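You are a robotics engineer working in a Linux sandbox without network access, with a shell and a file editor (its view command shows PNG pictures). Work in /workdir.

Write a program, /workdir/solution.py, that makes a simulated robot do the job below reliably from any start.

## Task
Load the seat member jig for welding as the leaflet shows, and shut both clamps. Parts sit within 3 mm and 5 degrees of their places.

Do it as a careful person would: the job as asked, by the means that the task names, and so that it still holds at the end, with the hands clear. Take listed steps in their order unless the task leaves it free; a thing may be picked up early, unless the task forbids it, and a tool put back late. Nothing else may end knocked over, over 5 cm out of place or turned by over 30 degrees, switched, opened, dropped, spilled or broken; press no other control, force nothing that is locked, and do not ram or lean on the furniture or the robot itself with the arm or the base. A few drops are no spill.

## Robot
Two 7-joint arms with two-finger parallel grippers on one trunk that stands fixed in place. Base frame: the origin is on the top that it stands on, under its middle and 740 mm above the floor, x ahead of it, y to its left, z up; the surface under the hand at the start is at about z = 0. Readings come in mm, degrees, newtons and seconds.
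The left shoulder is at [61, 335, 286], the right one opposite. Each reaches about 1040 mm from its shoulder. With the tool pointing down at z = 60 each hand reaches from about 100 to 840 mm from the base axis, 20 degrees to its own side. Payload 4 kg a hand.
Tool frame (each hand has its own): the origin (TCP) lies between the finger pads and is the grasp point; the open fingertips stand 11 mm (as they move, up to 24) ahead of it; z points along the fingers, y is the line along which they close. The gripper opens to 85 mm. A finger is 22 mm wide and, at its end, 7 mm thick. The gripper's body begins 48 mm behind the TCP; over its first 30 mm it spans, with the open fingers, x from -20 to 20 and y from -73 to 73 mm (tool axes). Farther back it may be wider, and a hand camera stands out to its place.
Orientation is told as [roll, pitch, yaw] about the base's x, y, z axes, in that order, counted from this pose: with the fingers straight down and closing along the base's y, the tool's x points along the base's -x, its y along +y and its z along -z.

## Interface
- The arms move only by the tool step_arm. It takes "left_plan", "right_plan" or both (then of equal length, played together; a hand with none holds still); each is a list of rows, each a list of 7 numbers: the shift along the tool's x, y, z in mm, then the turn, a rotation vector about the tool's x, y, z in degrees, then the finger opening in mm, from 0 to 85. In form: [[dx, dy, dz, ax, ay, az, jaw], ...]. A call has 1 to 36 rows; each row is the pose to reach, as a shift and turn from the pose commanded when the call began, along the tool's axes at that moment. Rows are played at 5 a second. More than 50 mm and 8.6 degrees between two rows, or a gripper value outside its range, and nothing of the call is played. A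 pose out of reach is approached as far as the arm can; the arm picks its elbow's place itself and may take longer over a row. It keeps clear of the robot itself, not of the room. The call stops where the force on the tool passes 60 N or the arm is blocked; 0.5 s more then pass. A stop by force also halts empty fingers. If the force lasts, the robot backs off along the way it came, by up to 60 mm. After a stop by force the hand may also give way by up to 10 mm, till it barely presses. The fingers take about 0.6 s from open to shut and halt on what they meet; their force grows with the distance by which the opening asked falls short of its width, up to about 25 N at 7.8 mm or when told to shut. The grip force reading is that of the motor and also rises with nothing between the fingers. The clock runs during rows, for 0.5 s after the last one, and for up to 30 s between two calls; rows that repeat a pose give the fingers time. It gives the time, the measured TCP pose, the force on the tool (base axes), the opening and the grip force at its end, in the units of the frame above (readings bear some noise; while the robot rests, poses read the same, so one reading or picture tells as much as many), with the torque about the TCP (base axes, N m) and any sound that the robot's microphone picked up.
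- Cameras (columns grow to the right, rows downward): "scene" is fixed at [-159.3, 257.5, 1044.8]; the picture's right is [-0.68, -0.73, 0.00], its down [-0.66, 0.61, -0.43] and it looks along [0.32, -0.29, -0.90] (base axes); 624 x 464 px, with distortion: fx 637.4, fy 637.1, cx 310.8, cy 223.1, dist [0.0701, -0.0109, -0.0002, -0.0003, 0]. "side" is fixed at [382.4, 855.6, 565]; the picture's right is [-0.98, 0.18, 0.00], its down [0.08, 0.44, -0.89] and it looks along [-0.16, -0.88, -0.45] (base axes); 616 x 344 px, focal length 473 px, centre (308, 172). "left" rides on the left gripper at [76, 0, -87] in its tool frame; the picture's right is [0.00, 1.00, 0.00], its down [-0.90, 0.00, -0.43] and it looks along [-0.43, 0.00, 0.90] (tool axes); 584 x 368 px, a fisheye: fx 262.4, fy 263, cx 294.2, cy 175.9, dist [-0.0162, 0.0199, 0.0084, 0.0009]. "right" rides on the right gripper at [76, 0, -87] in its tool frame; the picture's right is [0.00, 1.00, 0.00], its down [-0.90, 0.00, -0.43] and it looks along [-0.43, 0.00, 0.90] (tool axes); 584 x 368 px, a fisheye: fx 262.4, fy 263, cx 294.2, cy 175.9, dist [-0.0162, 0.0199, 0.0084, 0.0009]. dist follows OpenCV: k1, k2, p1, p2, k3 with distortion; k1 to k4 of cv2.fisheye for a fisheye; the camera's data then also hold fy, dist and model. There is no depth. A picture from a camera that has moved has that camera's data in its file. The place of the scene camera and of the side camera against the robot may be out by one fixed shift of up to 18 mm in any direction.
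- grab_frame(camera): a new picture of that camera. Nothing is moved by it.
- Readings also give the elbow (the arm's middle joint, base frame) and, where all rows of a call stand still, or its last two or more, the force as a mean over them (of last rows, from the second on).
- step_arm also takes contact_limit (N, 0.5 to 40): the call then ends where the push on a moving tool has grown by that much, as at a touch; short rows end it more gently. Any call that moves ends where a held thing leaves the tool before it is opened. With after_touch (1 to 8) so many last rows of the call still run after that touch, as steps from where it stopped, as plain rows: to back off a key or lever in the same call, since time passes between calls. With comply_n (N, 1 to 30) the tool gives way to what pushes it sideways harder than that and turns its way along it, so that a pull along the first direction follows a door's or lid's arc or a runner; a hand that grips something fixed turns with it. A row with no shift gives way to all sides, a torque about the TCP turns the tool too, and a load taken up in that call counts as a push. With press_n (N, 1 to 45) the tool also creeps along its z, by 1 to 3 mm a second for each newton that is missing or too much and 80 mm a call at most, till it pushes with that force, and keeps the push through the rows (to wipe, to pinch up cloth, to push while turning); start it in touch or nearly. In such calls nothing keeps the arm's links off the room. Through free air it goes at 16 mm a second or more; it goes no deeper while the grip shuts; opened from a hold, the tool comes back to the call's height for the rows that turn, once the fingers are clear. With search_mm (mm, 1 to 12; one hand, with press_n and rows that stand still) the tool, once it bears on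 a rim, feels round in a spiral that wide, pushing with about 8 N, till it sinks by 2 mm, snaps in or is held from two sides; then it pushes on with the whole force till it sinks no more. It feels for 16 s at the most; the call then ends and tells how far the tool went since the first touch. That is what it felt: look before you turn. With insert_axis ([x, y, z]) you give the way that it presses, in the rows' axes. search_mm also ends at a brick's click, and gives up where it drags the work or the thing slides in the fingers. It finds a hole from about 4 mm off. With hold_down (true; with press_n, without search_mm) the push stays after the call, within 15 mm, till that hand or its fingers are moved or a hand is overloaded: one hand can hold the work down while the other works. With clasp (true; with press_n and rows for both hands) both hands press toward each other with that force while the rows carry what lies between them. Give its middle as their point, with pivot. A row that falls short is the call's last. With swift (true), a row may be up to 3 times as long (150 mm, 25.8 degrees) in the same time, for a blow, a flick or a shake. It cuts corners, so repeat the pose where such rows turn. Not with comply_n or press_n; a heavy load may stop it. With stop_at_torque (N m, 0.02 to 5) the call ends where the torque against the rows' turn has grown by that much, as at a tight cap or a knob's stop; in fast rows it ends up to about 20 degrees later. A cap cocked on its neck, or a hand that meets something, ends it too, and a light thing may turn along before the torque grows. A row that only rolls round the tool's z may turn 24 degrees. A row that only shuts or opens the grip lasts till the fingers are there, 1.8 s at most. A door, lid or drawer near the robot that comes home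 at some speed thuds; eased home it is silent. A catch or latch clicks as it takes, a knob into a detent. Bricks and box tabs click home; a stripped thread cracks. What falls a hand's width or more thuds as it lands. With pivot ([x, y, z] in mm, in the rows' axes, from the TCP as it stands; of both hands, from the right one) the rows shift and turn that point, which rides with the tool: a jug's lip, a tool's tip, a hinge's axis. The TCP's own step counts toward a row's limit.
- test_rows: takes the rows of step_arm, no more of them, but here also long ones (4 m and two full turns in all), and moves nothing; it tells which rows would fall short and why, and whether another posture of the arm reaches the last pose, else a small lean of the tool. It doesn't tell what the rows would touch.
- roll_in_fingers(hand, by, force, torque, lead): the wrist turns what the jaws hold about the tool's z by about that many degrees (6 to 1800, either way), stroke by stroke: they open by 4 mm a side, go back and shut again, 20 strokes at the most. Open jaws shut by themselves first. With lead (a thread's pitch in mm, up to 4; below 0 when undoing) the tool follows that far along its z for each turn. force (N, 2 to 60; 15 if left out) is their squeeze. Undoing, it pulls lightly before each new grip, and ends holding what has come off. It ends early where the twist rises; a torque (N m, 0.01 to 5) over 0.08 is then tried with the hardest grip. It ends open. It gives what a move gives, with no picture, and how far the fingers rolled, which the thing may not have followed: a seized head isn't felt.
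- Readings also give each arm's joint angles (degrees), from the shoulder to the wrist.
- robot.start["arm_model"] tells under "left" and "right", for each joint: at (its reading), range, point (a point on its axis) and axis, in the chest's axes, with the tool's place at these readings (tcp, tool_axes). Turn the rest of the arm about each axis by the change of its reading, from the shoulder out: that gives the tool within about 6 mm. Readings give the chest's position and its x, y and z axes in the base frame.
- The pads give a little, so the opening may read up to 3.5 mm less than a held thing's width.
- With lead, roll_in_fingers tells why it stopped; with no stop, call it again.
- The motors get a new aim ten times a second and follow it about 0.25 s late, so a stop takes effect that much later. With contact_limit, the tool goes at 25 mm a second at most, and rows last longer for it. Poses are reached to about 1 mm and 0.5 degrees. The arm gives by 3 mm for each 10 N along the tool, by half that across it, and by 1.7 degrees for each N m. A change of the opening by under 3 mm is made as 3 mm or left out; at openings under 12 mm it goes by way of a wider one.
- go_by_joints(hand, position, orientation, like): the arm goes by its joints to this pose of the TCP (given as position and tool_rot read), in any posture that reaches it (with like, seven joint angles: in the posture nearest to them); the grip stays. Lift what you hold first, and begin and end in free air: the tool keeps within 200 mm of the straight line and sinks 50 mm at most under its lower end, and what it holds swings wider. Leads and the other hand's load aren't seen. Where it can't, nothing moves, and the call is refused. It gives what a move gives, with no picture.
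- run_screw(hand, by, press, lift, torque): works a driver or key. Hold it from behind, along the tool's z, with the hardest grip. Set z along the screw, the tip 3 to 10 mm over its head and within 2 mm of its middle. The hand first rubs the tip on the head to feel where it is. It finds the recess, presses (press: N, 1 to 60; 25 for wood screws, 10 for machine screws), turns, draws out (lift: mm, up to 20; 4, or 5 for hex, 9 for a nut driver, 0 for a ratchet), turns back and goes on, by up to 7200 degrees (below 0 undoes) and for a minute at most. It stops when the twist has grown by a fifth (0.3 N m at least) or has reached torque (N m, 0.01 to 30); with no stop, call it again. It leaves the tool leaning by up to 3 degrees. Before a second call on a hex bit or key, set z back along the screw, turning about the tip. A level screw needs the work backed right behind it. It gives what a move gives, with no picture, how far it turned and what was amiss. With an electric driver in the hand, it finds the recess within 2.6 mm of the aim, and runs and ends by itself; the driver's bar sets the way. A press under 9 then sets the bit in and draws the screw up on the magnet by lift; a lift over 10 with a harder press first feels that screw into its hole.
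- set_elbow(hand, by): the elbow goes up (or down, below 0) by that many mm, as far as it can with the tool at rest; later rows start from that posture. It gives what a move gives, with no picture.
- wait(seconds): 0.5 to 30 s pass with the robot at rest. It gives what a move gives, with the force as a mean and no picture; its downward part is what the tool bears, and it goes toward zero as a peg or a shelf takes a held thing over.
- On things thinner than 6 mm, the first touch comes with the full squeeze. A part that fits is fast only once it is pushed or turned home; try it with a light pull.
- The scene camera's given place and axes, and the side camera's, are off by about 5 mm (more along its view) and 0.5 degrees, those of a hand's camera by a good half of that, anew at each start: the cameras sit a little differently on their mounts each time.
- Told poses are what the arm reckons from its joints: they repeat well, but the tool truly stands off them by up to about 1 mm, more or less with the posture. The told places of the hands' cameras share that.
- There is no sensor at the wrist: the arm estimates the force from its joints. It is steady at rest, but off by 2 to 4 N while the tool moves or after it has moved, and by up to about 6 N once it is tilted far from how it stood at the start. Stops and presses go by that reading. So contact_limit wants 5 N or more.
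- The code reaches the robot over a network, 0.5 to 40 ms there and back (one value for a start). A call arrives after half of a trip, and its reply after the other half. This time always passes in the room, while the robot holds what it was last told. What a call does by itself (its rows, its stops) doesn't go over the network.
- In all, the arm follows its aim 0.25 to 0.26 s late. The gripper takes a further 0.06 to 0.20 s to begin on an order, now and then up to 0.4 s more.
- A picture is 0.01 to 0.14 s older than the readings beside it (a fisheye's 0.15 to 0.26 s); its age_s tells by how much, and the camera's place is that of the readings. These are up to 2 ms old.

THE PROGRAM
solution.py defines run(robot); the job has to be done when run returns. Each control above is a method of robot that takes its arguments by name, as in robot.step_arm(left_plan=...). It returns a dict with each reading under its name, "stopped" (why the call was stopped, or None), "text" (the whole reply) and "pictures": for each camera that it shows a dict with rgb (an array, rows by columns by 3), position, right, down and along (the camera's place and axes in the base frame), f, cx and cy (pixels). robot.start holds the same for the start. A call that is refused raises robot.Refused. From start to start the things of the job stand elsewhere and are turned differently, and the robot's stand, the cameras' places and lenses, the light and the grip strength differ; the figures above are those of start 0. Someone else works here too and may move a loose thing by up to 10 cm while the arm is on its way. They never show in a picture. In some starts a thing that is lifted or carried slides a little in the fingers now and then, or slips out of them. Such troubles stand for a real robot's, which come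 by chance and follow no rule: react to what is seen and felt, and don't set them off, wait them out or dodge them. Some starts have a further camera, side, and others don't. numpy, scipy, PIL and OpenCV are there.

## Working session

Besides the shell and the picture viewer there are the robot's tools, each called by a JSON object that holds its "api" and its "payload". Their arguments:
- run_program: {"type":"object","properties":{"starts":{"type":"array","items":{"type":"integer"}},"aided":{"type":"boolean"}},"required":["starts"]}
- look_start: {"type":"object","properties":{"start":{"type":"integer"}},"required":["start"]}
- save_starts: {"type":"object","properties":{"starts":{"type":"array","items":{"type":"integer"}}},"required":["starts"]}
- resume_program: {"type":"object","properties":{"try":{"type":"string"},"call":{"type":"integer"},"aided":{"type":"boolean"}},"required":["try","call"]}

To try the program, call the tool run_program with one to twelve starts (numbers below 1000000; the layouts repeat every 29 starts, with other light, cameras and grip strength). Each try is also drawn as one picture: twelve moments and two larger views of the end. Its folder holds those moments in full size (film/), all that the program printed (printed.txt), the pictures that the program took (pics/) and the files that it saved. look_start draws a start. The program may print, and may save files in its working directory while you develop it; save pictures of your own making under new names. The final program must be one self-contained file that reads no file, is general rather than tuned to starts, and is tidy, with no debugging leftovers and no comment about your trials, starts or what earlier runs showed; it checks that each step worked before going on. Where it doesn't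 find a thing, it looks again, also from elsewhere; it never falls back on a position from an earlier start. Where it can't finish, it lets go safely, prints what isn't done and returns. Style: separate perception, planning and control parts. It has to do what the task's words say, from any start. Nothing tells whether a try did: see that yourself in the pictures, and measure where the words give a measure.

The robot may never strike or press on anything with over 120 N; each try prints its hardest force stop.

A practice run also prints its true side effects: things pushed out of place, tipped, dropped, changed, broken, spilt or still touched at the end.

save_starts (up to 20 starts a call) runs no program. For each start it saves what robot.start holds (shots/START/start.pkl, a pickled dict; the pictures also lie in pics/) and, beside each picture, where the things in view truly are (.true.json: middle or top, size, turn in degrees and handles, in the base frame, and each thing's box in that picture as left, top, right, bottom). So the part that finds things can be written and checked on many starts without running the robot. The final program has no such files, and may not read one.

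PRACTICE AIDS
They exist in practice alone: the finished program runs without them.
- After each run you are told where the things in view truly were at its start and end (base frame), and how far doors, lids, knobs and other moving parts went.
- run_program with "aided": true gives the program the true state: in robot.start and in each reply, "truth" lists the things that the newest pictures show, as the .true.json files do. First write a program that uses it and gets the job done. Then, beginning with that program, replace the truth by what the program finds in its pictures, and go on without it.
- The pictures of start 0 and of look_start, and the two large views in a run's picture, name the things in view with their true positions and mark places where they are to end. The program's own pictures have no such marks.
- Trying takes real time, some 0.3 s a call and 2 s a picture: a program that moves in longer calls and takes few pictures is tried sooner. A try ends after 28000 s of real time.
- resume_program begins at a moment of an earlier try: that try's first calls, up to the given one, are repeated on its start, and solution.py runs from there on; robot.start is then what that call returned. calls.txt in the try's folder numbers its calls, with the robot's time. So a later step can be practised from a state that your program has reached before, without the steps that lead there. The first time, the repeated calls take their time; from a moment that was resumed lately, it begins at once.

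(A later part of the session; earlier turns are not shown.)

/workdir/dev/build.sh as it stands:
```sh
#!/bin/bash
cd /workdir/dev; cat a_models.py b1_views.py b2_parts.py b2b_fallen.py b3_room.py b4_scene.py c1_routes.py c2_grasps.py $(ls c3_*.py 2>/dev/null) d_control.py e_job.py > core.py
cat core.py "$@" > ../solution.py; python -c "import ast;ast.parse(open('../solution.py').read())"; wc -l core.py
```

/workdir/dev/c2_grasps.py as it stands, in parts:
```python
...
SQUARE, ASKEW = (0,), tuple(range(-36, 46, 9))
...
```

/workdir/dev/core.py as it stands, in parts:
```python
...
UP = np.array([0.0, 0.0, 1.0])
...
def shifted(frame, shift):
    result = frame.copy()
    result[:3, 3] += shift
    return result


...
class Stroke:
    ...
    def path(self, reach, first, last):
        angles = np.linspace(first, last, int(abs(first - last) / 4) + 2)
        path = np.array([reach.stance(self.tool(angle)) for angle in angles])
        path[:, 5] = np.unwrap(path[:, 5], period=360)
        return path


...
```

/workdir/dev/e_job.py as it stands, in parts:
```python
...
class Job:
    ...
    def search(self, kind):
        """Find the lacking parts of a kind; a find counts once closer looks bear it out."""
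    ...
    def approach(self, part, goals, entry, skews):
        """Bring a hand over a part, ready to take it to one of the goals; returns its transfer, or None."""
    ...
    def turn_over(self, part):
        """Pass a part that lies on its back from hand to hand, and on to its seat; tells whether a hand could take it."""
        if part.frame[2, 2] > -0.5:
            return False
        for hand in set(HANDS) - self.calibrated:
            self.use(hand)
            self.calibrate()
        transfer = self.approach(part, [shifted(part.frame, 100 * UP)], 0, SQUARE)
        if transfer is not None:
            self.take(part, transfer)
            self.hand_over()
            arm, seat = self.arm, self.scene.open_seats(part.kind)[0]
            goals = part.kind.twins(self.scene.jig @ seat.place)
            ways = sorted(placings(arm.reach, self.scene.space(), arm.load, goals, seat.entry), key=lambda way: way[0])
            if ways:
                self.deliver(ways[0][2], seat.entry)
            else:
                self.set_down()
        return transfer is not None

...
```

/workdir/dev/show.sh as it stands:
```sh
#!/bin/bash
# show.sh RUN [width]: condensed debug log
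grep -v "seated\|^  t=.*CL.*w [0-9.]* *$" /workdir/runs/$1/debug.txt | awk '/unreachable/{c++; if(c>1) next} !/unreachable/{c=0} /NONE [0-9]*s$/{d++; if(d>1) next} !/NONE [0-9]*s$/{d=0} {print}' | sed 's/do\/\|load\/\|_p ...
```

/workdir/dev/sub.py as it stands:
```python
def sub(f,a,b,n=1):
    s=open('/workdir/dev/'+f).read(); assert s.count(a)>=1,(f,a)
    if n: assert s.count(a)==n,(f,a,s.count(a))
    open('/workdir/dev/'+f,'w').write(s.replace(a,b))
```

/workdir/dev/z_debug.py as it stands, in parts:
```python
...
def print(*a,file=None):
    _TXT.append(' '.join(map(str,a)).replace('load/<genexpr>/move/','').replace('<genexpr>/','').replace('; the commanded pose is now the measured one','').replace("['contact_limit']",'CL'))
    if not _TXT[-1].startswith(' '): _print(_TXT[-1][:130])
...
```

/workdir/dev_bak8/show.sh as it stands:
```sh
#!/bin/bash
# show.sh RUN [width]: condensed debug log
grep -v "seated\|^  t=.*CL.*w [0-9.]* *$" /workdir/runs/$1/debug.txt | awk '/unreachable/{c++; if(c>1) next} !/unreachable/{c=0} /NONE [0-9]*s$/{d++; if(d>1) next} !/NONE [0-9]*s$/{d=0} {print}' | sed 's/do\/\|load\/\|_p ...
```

```bash
cd /workdir && cat > /tmp/p8.py <<'EOF'
import sys,re; sys.path.insert(0,'dev')
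from sub import sub
sub('e_job.py','''        transfer = self.approach(part, [shifted(part.frame, 100 * UP)], 0, SQUARE)
''','''        aloft = shifted(part.frame, self.scene.jig[:3, 3] - part.middle + 200 * UP)
        transfer = self.approach(part, [aloft], 0, SQUARE)
''')
EOF
python /tmp/p8.py; for r in runs/01[347]_* runs/02[0145]_*; do [ -f $r/debug.txt ] && python - $r <<'EOF'
import sys,re,numpy as np
E=[]
for l in open(sys.argv[1]+'/debug.txt'):
    m=re.search(r'(gripped|held) (weld nut|channel|bridge).*true-est \[([^\]]*)\] tilt (0|1)\b',l)
    if m: E.append(np.hypot(*list(map(float,m.group(3).split()))[:2]))
if E: print(sys.argv[1][5:],len(E),'%.1f/%.1f'%(np.median(E),np.percentile(E,90)),end=' | ')
EOF
done; cat dev/b1_views.py | sed -n 1,240p
```

```text
013_start1 9 0.7/13.9 | 013_start10 9 1.9/19.4 | 013_start11 8 1.4/2.1 | 013_start12 8 1.3/1.6 | 013_start14 8 0.8/1.3 | 013_start15 14 0.7/1.3 | 013_start16 9 0.9/1.1 | 013_start17 19 1.3/1.7 | 013_start18 12 2.1/2.4 | 013_start2 9 1.6/4.1 | 013_start4 8 0.5/3.9 | 013_start7 8 0.7/1.0 | 014_start0 6 0.9/1.6 | 014_start19 12 0.7/1.1 | 014_start2 11 0.4/1.8 | 014_start20 11 0.7/1.3 | 014_start21 14 0.5/2.0 | 014_start22 12 0.8/1.3 | 014_start23 13 0.6/1.2 | 014_start24 13 1.0/2.2 | 014_start25 14 0.8/1.1 | 014_start26 12 0.7/1.1 | 014_start27 12 0.9/1.4 | 014_start28 11 0.7/1.3 | 017_start0 5 1.4/43.3 | 017_start10 16 1.0/2.1 | 017_start20 13 0.8/1.1 | 017_start21 12 1.0/1.7 | 017_start28 10 0.5/1.6 | 017_start33 13 0.8/1.1 | 020_start0 14 0.9/1.4 | 020_start101 9 0.6/1.1 | 020_start102 12 1.0/1.5 | 020_start103 7 0.6/0.9 | 020_start104 13 1.0/1.4 | 020_start105 14 0.7/1.1 | 020_start106 12 1.0/1.6 | 020_start107 9 1.9/8.7 | 020_start108 9 1.1/1.9 | 020_start109 8 2.4/5.1 | 021_start101 9 1.1/1.2 | 021_start102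 27 0.7/1.2 | 021_start103 13 0.5/0.8 | 021_start107 18 1.5/2.8 | 021_start108 12 1.0/2.3 | 021_start109 1 0.8/0.8 | 021_start110 11 0.6/1.0 | 021_start111 1 1.8/1.8 | 025_start111 16 1.7/3.2 | 

# =============================================================================
# Perception: pictures, fitting shapes to their edges, finding things
# =============================================================================

class View:
    """One picture, with its camera's geometry. mounts holds each camera's correction."""

    def __init__(self, camera, picture, mounts, tool=None, opening=JAW_OPEN):
        self.camera, self.mounts, self.tool = camera, mounts, tool
        self.gripper = None if tool is None else gripper_shape(round(opening))
        self.rgb = np.asarray(picture["rgb"], np.float32)
        self.lens = {key: picture.get(key) for key in ("f", "fy", "cx", "cy", "dist", "model")}
        self.told = np.eye(4)
        axes = np.column_stack([picture["right"], picture["down"], picture["along"]])
        self.told[:3, :3] = Rotation.from_matrix(axes).as_matrix()
        self.told[:3, 3] = picture["position"]
        self.tones = np.sqrt(self.rgb * 255 + 800)
        self.usable = self._usable_pixels()
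        self.bare = self._bare_table()

    @property
    def frame(self):
        return self.told @ twist(self.mounts.get(self.camera, np.zeros(6)))

    @property
    def eye(self):
        return self.frame[:3, 3]

    def project(self, points):
        """Pixel coordinates of points in the base frame; far outside for what is out of sight."""
        x, y, z = np.moveaxis(transform(inverse(self.frame), points), -1, 0)
        lens, k = self.lens, self.lens["dist"]
        if lens["model"] == "fisheye":
            radius = np.hypot(x, y) + 1e-9
            angle = np.minimum(np.arctan2(radius, z), 1.5)
            scale = angle * np.polyval([k[3], k[2], k[1], k[0], 1], angle ** 2) / radius
            a, b = x * scale, y * scale
        else:
            depth = np.maximum(z, np.hypot(x, y) / 1.5 + 1e-9)
            a, b = x / depth, y / depth
            if k is not None:
                r2 = a * a + b * b
                scale = np.polyval([k[4], k[1], k[0], 1], r2)
                a, b = (a * scale + 2 * k[2] * a * b + k[3] * (r2 + 2 * a * a),
                        b * scale + k[2] * (r2 + 2 * b * b) + 2 * k[3] * a * b)
        return np.stack([lens["f"] * a + lens["cx"], (lens["fy"] or lens["f"]) * b + lens["cy"]], -1)

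    def pixel_size(self, point):
        """How many mm one pixel spans at this point."""
        return np.linalg.norm(point - self.eye) / self.lens["f"]

    def sees(self, points):
        return sample(self.usable, self.project(points)) > 0.5

    def _usable_pixels(self):
        """1 inside the lens's circle and beside the hand's own fingers."""
        usable = np.zeros(self.rgb.shape[:2], np.uint8)
        usable[2:-2, 2:-2] = 1
        if self.lens["model"] == "fisheye":
            rows, columns = np.indices(usable.shape)
            usable[np.hypot(columns - self.lens["cx"], rows - self.lens["cy"]) > 1.06 * self.lens["f"]] = 0
        if self.gripper is not None:
            margin = 2 if self.camera in self.mounts else 20
            for solid in self.gripper.solids:
                if solid.high[2] > -50:
                    pixels = self.project(transform(self.tool, solid.edge_points(10)))
                    hull = cv2.convexHull(np.round(pixels).astype(np.int32))
                    cv2.fillConvexPoly(usable, hull, 0)
                    cv2.polylines(usable, [hull], True, 0, 2 * margin)
        return usable.astype(np.float32)

    def _bare_table(self):
        """From 0 on things to 1 on the bare green table top; metal that mirrors it is darker."""
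        logs = np.log(cv2.GaussianBlur(self.rgb, (0, 0), 0.6) + 20)
        red, green, blue = np.moveaxis(logs, -1, 0)
        greenness = np.minimum(green - red, green - blue + 0.15)
        like_table = (greenness > 0.15) & (green - blue < 0.33) & (green - blue > 0.05) & (self.usable > 0)
        if like_table.sum() < 500:
            return np.zeros_like(self.usable)
        by_colour = (greenness - np.median(greenness[like_table]) + 0.16) / 0.14
        by_brightness = (green - np.median(green[like_table]) + 0.5) / 0.2
        return np.clip(np.minimum(by_colour, by_brightness) + 0.5, 0, 1).astype(np.float32)


def sample(image, pixels, smooth=cv2.INTER_LINEAR):
    """The image's values at these pixel coordinates; 0 outside of it."""
    flat = np.reshape(pixels, (-1, 2)).astype(np.float32)
    padded = np.pad(flat, ((0, 512 - len(flat) % 512), (0, 0))).reshape(-1, 512, 2)
    values = cv2.remap(image, padded, None, smooth)
    return values.reshape(-1, *image.shape[2:])[:len(flat)].reshape(*np.shape(pixels)[:-1], *image.shape[2:])


def level_grid(corner, size, step, z=0.0):
    """Points of a level grid; its first index runs along y and its second along x."""
    x, y = np.meshgrid(corner[0] + step * np.arange(size[0]), corner[1] + step * np.arange(size[1]))
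    return np.stack([x, y, np.full_like(x, z, float)], -1)


@dataclass
class Edges:
    """A shape's outline in one view, and the picture's edges that were found beside it."""
    view: View
    points: np.ndarray
    normals: np.ndarray
    found: np.ndarray
    weights: np.ndarray
    is_rim: np.ndarray

    def misses(self, frame):
        return np.sum((self.found - self.view.project(transform(frame, self.points))) * self.normals, 1)

    def hits(self, frame):
        """From 0 to 1, how well each point lies on its edge; blur may make a dark hole look smaller."""
        misses = self.misses(frame)
        if self.is_rim.any():
            misses -= self.is_rim * np.clip(np.median(misses[self.is_rim]), -1.2, 0)
        slack = np.hypot(1.0, np.where(self.is_rim, 0.8, 0.45) / self.view.pixel_size(frame[:3, 3]))
        return self.weights * np.exp(-(misses / slack) ** 2)


def is_unhidden(eye, points, hiders):
    """For each point, whether none of these pairs of shape and pose stands between it and the eye."""
    before, unhidden = points + 2 * unit(eye - points), np.ones(len(points), bool)
    for shape, frame in hiders:
        unhidden &= shape.ray_entry(transform(inverse(frame), eye), transform(inverse(frame), before)) > 1
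    return unhidden


def find_edges(view, shape, frame, reach, hiders=()):
    """Look for the picture's edges up to reach pixels beside the shape's outline."""
    eye = view.eye
    chosen = shape.outline(transform(inverse(frame), eye))
    points = transform(frame, shape.points[chosen])
    visible = view.sees(points) & is_unhidden(eye, points, hiders)
    chosen, points = chosen[visible], points[visible]
    pixels = view.project(points)
    along = unit(view.project(points + 0.5 * shape.tangents[chosen] @ frame[:3, :3].T) - pixels)
    normals = np.c_[-along[:, 1], along[:, 0]]
    steps = np.arange(-reach - 1, reach + 1.01, 0.25)
    lines = pixels[:, None] + normals[:, None] * steps[:, None]
    profile = np.mean([sample(view.tones, lines + k * along[:, None], cv2.INTER_CUBIC) for k in (-1, 0, 1)], 0)
    contrast = np.linalg.norm(profile[:, 6:] - profile[:, :-6], axis=2)
    before, here, after, steps = contrast[:, :-2], contrast[:, 1:-1], contrast[:, 2:], steps[4:-4]
    merit = np.where((here > before) & (here >= after), here * np.exp(-(steps / reach) ** 2), 0)
    best = np.arange(len(merit)), merit.argmax(1)
    bend = np.minimum(before[best] - 2 * here[best] + after[best], -1e-6)
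    offsets = steps[best[1]] + np.clip(0.125 * (before[best] - after[best]) / bend, -0.25, 0.25)
    weights = np.where(merit[best] > 0, np.clip((here[best] - 4) / 8, 0, 1), 0)
    return Edges(view, shape.points[chosen], normals, pixels + normals * offsets[:, None], weights,
                 shape.is_rim[chosen])


def twist_rates(edges, frame, about):
    """How fast each outline point crosses its edge as the shape shifts and turns in the frame about."""
    points = transform(frame, edges.points)
    pixels = edges.view.project(points)
    rates = np.column_stack([np.sum((edges.view.project(points + 0.1 * axis) - pixels) * edges.normals, 1) / 0.1
                             for axis in about[:3, :3].T])
    return np.hstack([rates, np.radians(np.cross(transform(inverse(about), points), rates))])


ON_TABLE = np.array([20.0, 20.0, 1e-3, 1e-3, 1e-3, 20.0])
MOUNT_DOUBT = np.array([4.0, 4.0, 4.0, 0.35, 0.35, 0.35])
EDGE_DOUBT = 2.0


def fit_shape(views, shape, frame, reaches, doubt=ON_TABLE, axes=None, hiders=(), calibrate=()):
    """Move the shape till its outline lies on the pictures' edges.

    doubt tells how far it may shift along and turn about the frame axes (by default
    the base's axes at its middle). The mounts of the cameras named in calibrate are
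    fitted along with it.
    """
    axes = pose(transform(frame, shape.middle)) if axes is None else axes
    mounts = views[0].mounts
    placed = lambda values: axes @ twist(values[:6]) @ inverse(axes) @ frame
    values = np.concatenate([np.zeros(6)] + [mounts.get(camera, np.zeros(6)) for camera in calibrate])
    stiffness = (EDGE_DOUBT / np.concatenate([doubt] + [MOUNT_DOUBT] * len(calibrate))) ** 2
    for reach in reaches:
        now, blocks = placed(values), []
        for view in views:
            edges = find_edges(view, shape, now, reach, hiders)
            rates = np.zeros((len(edges.points), len(values)))
            rates[:, :6] = twist_rates(edges, now, axes)
            if view.camera in calibrate:
                first = 6 + 6 * calibrate.index(view.camera)
                rates[:, first:first + 6] = -twist_rates(edges, now, view.frame)
            blocks.append((rates, edges.misses(now), edges.weights))
        rates, misses, weights = (np.concatenate(column) for column in zip(*blocks))
        step = np.zeros(len(values))
        for spread in reach * np.array([1.0, 0.6, 0.4, 0.3, 0.25, 0.25]):
            robust = weights / (1 + ((misses - rates @ step) / spread) ** 2)
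            step = np.linalg.solve(rates.T @ (rates * robust[:, None]) + np.diag(stiffness),
                                   rates.T @ (robust * misses) - stiffness * values)
        values = values + step
        for index, camera in enumerate(calibrate):
            mounts[camera] = values[6 + 6 * index:12 + 6 * index]
    return placed(values)


def edge_support(views, shape, frame, hiders=()):
    """The share of the shape's visible outline and rims that lies on edges; the worse of the two counts more."""
    found = [find_edges(view, shape, frame, 2.5, hiders) for view in views]
    hits = np.concatenate([edges.hits(frame) for edges in found])
    is_rim = np.concatenate([edges.is_rim for edges in found])
    if len(hits) < 12:
        return 0.0
    shares = [hits[group].mean() for group in (is_rim, ~is_rim) if group.sum() >= 6]
    return float(0.6 * min(shares) + 0.4 * np.mean(shares))


def spot_jig(views):
    """The jig's rough pose, from its blue plate and its yellow label and blocks; None if unseen."""
    step, corner, half = 5.0, (-300.0, -1000.0), 45
    grid = level_grid(corner, (280, 400), step, PLATE_TOP)
    blue, yellow, weight = (np.zeros(grid.shape[:2], np.float32) for _ in range(3))
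    for view in views:
        pixels = view.project(grid)
        red_, green_, blue_ = np.moveaxis(np.log(sample(view.rgb, pixels) + 20), -1, 0)
        seen = sample(view.usable, pixels)
        blue += seen * ((blue_ - red_ > 0.3) & (blue_ - green_ > 0.15))
        yellow += seen * ((red_ - blue_ > 0.6) & (green_ - blue_ > 0.45))
        weight += seen
    blue, yellow = blue / np.maximum(weight, 1), yellow / np.maximum(weight, 1)
    best = (0.0, None)
    around = level_grid((-half * step,) * 2, (2 * half + 1,) * 2, step)
    for yaw in range(0, 360, 3):
        x, y, _ = np.moveaxis(transform(pose(rpy=(0, 0, -yaw)), around), -1, 0)
        plate, rim = (abs(x) < 205) & (abs(y) < 65), (abs(x) < 220) & (abs(y) < 80)
        label = (abs(x) < 75) & (abs(y + 51) < 9)
        blocks = (abs(abs(x) - PIVOT_X) < 23) & (abs(y) < 22)
        mean = lambda mask: (mask / mask.sum()).astype(np.float32)
        score = (cv2.filter2D(blue, -1, mean(plate & ~label & ~blocks) - mean(rim & ~plate))
                 + cv2.filter2D(yellow, -1, 0.5 * mean(label) + 0.3 * mean(blocks) - 0.8 * mean(plate)))
        if score.max() > best[0]:
            x, y, _ = grid[np.unravel_index(score.argmax(), score.shape)]
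            best = (score.max(), pose((x, y, 0), (0, 0, yaw)))
    return best[1] if best[0] > 0.4 else None
```

```bash
cd /workdir && cat dev/z_inject.py; dev/show.sh 021_start102 150 | grep -v "confirm_find\|untangled" | sed -n '/INJECTED/,$p' | head -70
```

```text
# ---- practice only: let go of a part near the jig, to exercise the recovery
_odl=Job.deliver;_INJ={}
def _dl(self,goal,entry):
    arm=self.arm;kind=arm.load.kind
    if 'rng' not in _INJ:
        st=self.body.robot.start;_INJ['rng']=rng=np.random.default_rng(int(abs(st['left_position'][0]*1000+st['right_position'][1]*77)))
        _INJ['which']=set(rng.choice(5,2,replace=False,p=[.1,.25,.15,.25,.25]).tolist())
    rng=_INJ['rng'];k=len(self.scene.seated)
    if entry and k in _INJ['which']:
        _INJ['which'].discard(k)
        above=shifted(goal,(entry+arm.load.margin+2)*UP)@inverse(arm.load.held)
        route=next(routes(arm.reach,self.scene.space(),arm.stance,arm.reach.stance(above),arm.load.width,arm.load),None)
        if route is not None:
            fine=subdivide(route,4,2);d=np.linalg.norm(fine[:,:2]-fine[-1,:2],axis=1);want=rng.uniform(8,85)
            n=max(1,int(np.argmax(d<want)))
            if not arm.follow(fine[:n+1:4] if n>8 else fine[:n+1],25):
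                arm.set_jaws(arm.load.width+22);arm.line_to(shifted(arm.aim,30*UP),20);arm.set_jaws(0)
                raise Setback(f'INJECTED drop of {kind.name} at {transform(inverse(self.scene.jig),arm.aim[:3,3]).round()}')
    return _odl(self,goal,entry)
Job.deliver=_dl
INJECTED drop of weld nut at [-33. -29. 125.]
 #[19, 20] finds [('weld ', 0, [-200.0, -169.0, 4.0], 0.68)] true {((-199.0, -169.0, 5.0), 0), ((-32.0, -26.0, 57.0), 0)}
 approach weld nut entry 19 goal tilt 0 NONE 17s
 approach weld nut entry 0 goal tilt 0 left axis 1 skew -36 gap 48.53924268668099 [ 0. 6. 51.] [ 0. 6. 60.] 59s
 #24 confirm weld nut [ 1.2 -0.2 -0. 0. 0. -2.2] 0.83
 #25 gripped weld nut [ 0.2 0.9 0. -0. -0.1 36. ] true-est [ 0.7 -1.1 0.4] tilt 0 support 0.57
 #26 held weld nut change [-0. -0.4 -0.4 0.1 0.1 0.1] support 0.75 true-est [-0.1 -1.2 -0. ] tilt 0
 #[27, 28] finds [('weld ', 0, [-140.0, -241.0, 4.0], 0.73)] true {((-140.0, -241.0, 5.0), 0), ((-32.0, -26.0, 57.0), 0)}
 #[27, 28, 32, 33, 34] finds [('weld ', 0, [-140.0, -240.0, 4.0], 0.79)] true {((-140.0, -241.0, 5.0), 0), ((-32.0, -26.0, 57.0), 0)}
 approach weld nut entry 19 goal tilt 0 NONE 15s
 approach weld nut entry 0 goal tilt 0 left axis 0 skew 45 gap 48.8700576850888 [ -0. 0. 104.] [ 0. -0. 90.] 39s
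 #38 confirm weld nut [ 0.4 -0.2 -0. -0. -0. -0.5] 0.91
 #39 gripped weld nut [-0.2 -0. -0. -0. -0. 44.9] true-est [-0.7 -0.5 0.5] tilt 0 support 0.69
 #40 held weld nut change [-0.1 0.3 -0.6 0. -0. -0.1] support 0.78 true-est [-0.7 -0.8 0.1] tilt 0
 #[41, 42] finds [('weld ', 0, [-181.0, -160.0, 4.0], 0.74)] true {((-32.0, -26.0, 57.0), 0), ((-181.0, -161.0, 5.0), 0)}
 #[41, 42, 46, 47, 48] finds [('weld ', 0, [-181.0, -160.0, 4.0], 0.82)] true {((-32.0, -26.0, 57.0), 0), ((-181.0, -161.0, 5.0), 0)}
 approach weld nut entry 19 goal tilt 0 NONE 16s
 approach weld nut entry 0 goal tilt 0 left axis 0 skew -27 gap 47.554943454630376 [ -0. 0. 154.] [ 0. 0. 150.] 45s
 #52 confirm weld nut [ 0. 0.3 -0. 0. 0. -0.4] 0.81
 #53 gripped weld nut [-0.5 0.8 0.1 -0. 0. 18. ] true-est [-0.5 0.9 0.3] tilt 0 support 0.53
 #54 held weld nut change [-0. -0. -0.6 -0. 0.1 0.1] support 0.48 true-est [ 0.1 1. -0.6] tilt 0
 #[55, 56] finds [('weld ', 0, [-239.0, -220.0, 4.0], 0.83)] true {((-240.0, -220.0, 5.0), 0), ((-32.0, -26.0, 57.0), 0)}
 #[55, 56, 60, 61, 62] finds [('weld ', 0, [-239.0, -220.0, 4.0], 0.83)] true {((-240.0, -220.0, 5.0), 0), ((-32.0, -26.0, 57.0), 0)}
 approach weld nut entry 19 goal tilt 0 NONE 15s
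 approach weld nut entry 0 goal tilt 0 left axis 0 skew 45 gap 48.8700576850888 [-0. -0. 87.] [ 0. -0. 90.] 45s
 #66 confirm weld nut [ 0.5 -0.3 -0. 0. 0. 0.2] 0.9
 #67 gripped weld nut [ 0.9 -0.2 0. 0.1 0. -44.9] true-est [ 0.7 -0.1 0.3] tilt 1 support 0.73
 #68 held weld nut change [-0.1 -0.2 -0.4 -0. -0. -0. ] support 0.66 true-est [0.4 0.2 0. ] tilt 1
 #[69, 70] finds [('weld ', 0, [-140.0, -221.0, 4.0], 0.73)] true {((-32.0, -26.0, 57.0), 0), ((-140.0, -221.0, 5.0), 0)}
 #[69, 70, 74, 75, 76] finds [('weld ', 0, [-140.0, -221.0, 5.0], 0.81)] true {((-32.0, -26.0, 57.0), 0), ((-140.0, -221.0, 5.0), 0)}
 approach weld nut entry 19 goal tilt 0 NONE 15s
 approach weld nut entry 0 goal tilt 0 left axis 1 skew 45 gap 48.8700576850888 [ 0. -0. 136.] [ 0. 0. 120.] 43s
 #80 confirm weld nut [ 0.4 0. -0. 0. -0. -1.1] 0.82
 #81 gripped weld nut [ 0.3 0.8 0. 0. 0.2 -44.9] true-est [ 0.7 -0. 0.3] tilt 0 support 0.69
 #82 held weld nut change [ 0. -0.2 -1.4 0. -0.2 0. ] support 0.77 true-est [-0.4 0.3 -0.9] tilt 0
 #[83, 84] finds [('weld ', 0, [-200.0, -160.0, 4.0], 0.73)] true {((-200.0, -160.0, 5.0), 0), ((-32.0, -26.0, 57.0), 0)}
 #[83, 84, 88, 89, 90] finds [('weld ', 0, [-200.0, -160.0, 4.0], 0.77)] true {((-200.0, -160.0, 5.0), 0), ((-32.0, -26.0, 57.0), 0)}
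 approach weld nut entry 19 goal tilt 0 NONE 16s
 approach weld nut entry 0 goal tilt 0 left axis 0 skew -9 gap 43.738333307072004 [ 0. -0. 112.] [ 0. 0. 90.] 49s
 #94 confirm weld nut [ 0.3 0.5 -0. 0. -0. -0.8] 0.85
 #95 gripped weld nut [ 0.3 1.3 0.1 -0. -0. -9. ] true-est [0.1 0.5 0.2] tilt 1 support 0.58
 #96 held weld nut change [-0. 0. -0.9 0. -0. -0.1] support 0.58 true-est [-0.1 0.3 -0.7] tilt 1
 #[97, 98] finds [('weld ', 0, [-280.0, -141.0, 4.0], 0.74)] true {((-280.0, -140.0, 5.0), 0), ((-32.0, -26.0, 57.0), 0)}
 #[97, 98, 102, 103, 104] finds [('weld ', 0, [-280.0, -140.0, 4.0], 0.84)] true {((-280.0, -140.0, 5.0), 0), ((-32.0, -26.0, 57.0), 0)}
 approach weld nut entry 19 goal tilt 0 NONE 11s
 approach weld nut entry 0 goal tilt 0 left axis 1 skew 45 gap 48.8700576850888 [ -0. 0. 143.] [ 0. 0. 150.] 47s
 #108 confirm weld nut [-0.3 -0.2 -0. -0. -0. -0.4] 0.76
 #109 gripped weld nut [-0.7 -0.8 0.1 0. 0.1 44.9] true-est [1.1 0. 0.6] tilt 0 support 0.72
 #110 held weld nut change [-0.1 -0.3 -0.4 0.1 0.2 0. ] support 0.76 true-est [-0.2 -0.7 -0.6] tilt 0
 #[111, 112] finds [('weld ', 0, [-220.0, -201.0, 4.0], 0.74)] true {((-220.0, -200.0, 5.0), 0), ((-32.0, -26.0, 57.0), 0)}
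 #[111, 112, 116, 117, 118] finds [('weld ', 0, [-220.0, -201.0, 4.0], 0.82)] true {((-220.0, -200.0, 5.0), 0), ((-32.0, -26.0, 57.0), 0)}
 approach weld nut entry 19 goal tilt 0 NONE 13s
 approach weld nut entry 0 goal tilt 0 left axis 0 skew -27 gap 47.554943454630376 [ -0. 0. 123.] [ 0. 0. 120.] 42s
 #122 confirm weld nut [ 0.3 0.4 -0. 0. 0. -0.4] 0.81
 #123 gripped weld nut [ 0.3 0.2 0. -0. 0. -8.9] true-est [-0.2 -0.1 0.4] tilt 0 support 0.52
 #124 held weld nut change [-0. 0. -0.3 0.1 0.1 -0.1] support 0.61 true-est [-0.2 -0.8 -0.2] tilt 0
 #[125, 126] finds [('weld ', 0, [-301.0, -240.0, 4.0], 0.75)] true {((-32.0, -26.0, 57.0), 0), ((-301.0, -240.0, 5.0), 0)}
 #[125, 126, 130, 131, 132] finds [('weld ', 0, [-301.0, -240.0, 4.0], 0.84)] true {((-32.0, -26.0, 57.0), 0), ((-301.0, -240.0, 5.0), 0)}
 approach weld nut entry 19 goal tilt 0 NONE 13s
 approach weld nut entry 0 goal tilt 0 left axis 1 skew 45 gap 48.8700576850888 [-0. 0. 85.] [ 0. 0. 90.] 43s
 #136 confirm weld nut [-0.1 -0.4 -0. 0. 0. -1.2] 0.83
 #137 gripped weld nut [-0.3 -1.2 0. 0. 0.1 45. ] true-est [-0. -0.8 0.3] tilt 0 support 0.73
 #138 held weld nut change [-0.1 -0.1 -0.3 0.1 0.1 -0.1] support 0.72 true-est [-0.2 0.2 0.2] tilt 0
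 #[139, 140] finds [('weld ', 0, [-261.0, -161.0, 4.0], 0.73)] true {((-261.0, -161.0, 5.0), 0), ((-32.0, -26.0, 57.0), 0)}
 #[139, 140, 144, 145, 146] finds [('weld ', 0, [-261.0, -161.0, 4.0], 0.8)] true {((-261.0, -161.0, 5.0), 0), ((-32.0, -26.0, 57.0), 0)}
 approach weld nut entry 19 goal tilt 0 NONE 16s
 approach weld nut entry 0 goal tilt 0 left axis 0 skew 45 gap 48.8700576850888 [-0. -0. 45.] [ 0. 0. 30.] 42s
 #150 confirm weld nut [ 0.3 0.1 -0. -0. 0. -1.9] 0.81
 #151 gripped weld nut [ 0.3 -1.1 0. -0.1 0. -44.9] true-est [ 0.1 -0.4 0.3] tilt 0 support 0.68
 #152 held weld nut change [-0. -0.3 -0.6 0.1 0. -0. ] support 0.74 true-est [ 0.3 -0.2 -0.6] tilt 0
```

```bash
cd /workdir; ls; ls dev | head -100; wc -l dev/a_models.py dev/b*.py dev/c[123]*.py dev/d_control.py dev/e_job.py; cat dev/build.sh
```

```text
data
dev
dev_bak4
dev_bak7
dev_bak8
pics
runs
shots
solution.py
start0
summ.py
summ2.py
a_models.py
b1_views.py
b2_parts.py
b2b_fallen.py
b3_room.py
b4_scene.py
build.sh
c1_routes.py
c2_grasps.py
c3_clamps.py
cases.py
core.py
crop.py
d_control.py
e1.py
e2.py
e3.py
e_job.py
e_survey.py
fitcore.py
jigpar.pkl
jigpar2.pkl
lg.py
lib0.py
m1.py
m2.py
show.sh
sub.py
t1.py
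t10.py
t11.py
t12.py
t13.py
t14.py
t15.py
t16.py
t2.py
t20.py
t21.py
t22.py
t23.py
t24.py
t25.py
t26.py
t27.py
t28.py
t29.py
t3.py
t30.py
t31.py
t32.py
t33.py
t34.py
t35.py
t36.py
t37.py
t38.py
t39.py
t4.py
t40.py
t41.py
t42.py
t43.py
t44.py
t45.py
t46.py
t47.py
t48.py
t49.py
t5.py
t50.py
t51.py
t6.py
t7.py
t8.py
t9.py
util.py
z_debug.py
z_dropdata.py
z_inject.py
z_lies.py
z_probe.py
   389 dev/a_models.py
   240 dev/b1_views.py
   222 dev/b2_parts.py
   127 dev/b2b_fallen.py
    41 dev/b3_room.py
   113 dev/b4_scene.py
   259 dev/c1_routes.py
   293 dev/c2_grasps.py
    44 dev/c3_clamps.py
   189 dev/d_control.py
   554 dev/e_job.py
  2471 total
#!/bin/bash
cd /workdir/dev; cat a_models.py b1_views.py b2_parts.py b2b_fallen.py b3_room.py b4_scene.py c1_routes.py c2_grasps.py $(ls c3_*.py 2>/dev/null) d_control.py e_job.py > core.py
cat core.py "$@" > ../solution.py; python -c "import ast;ast.parse(open('../solution.py').read())"; wc -l core.py
```

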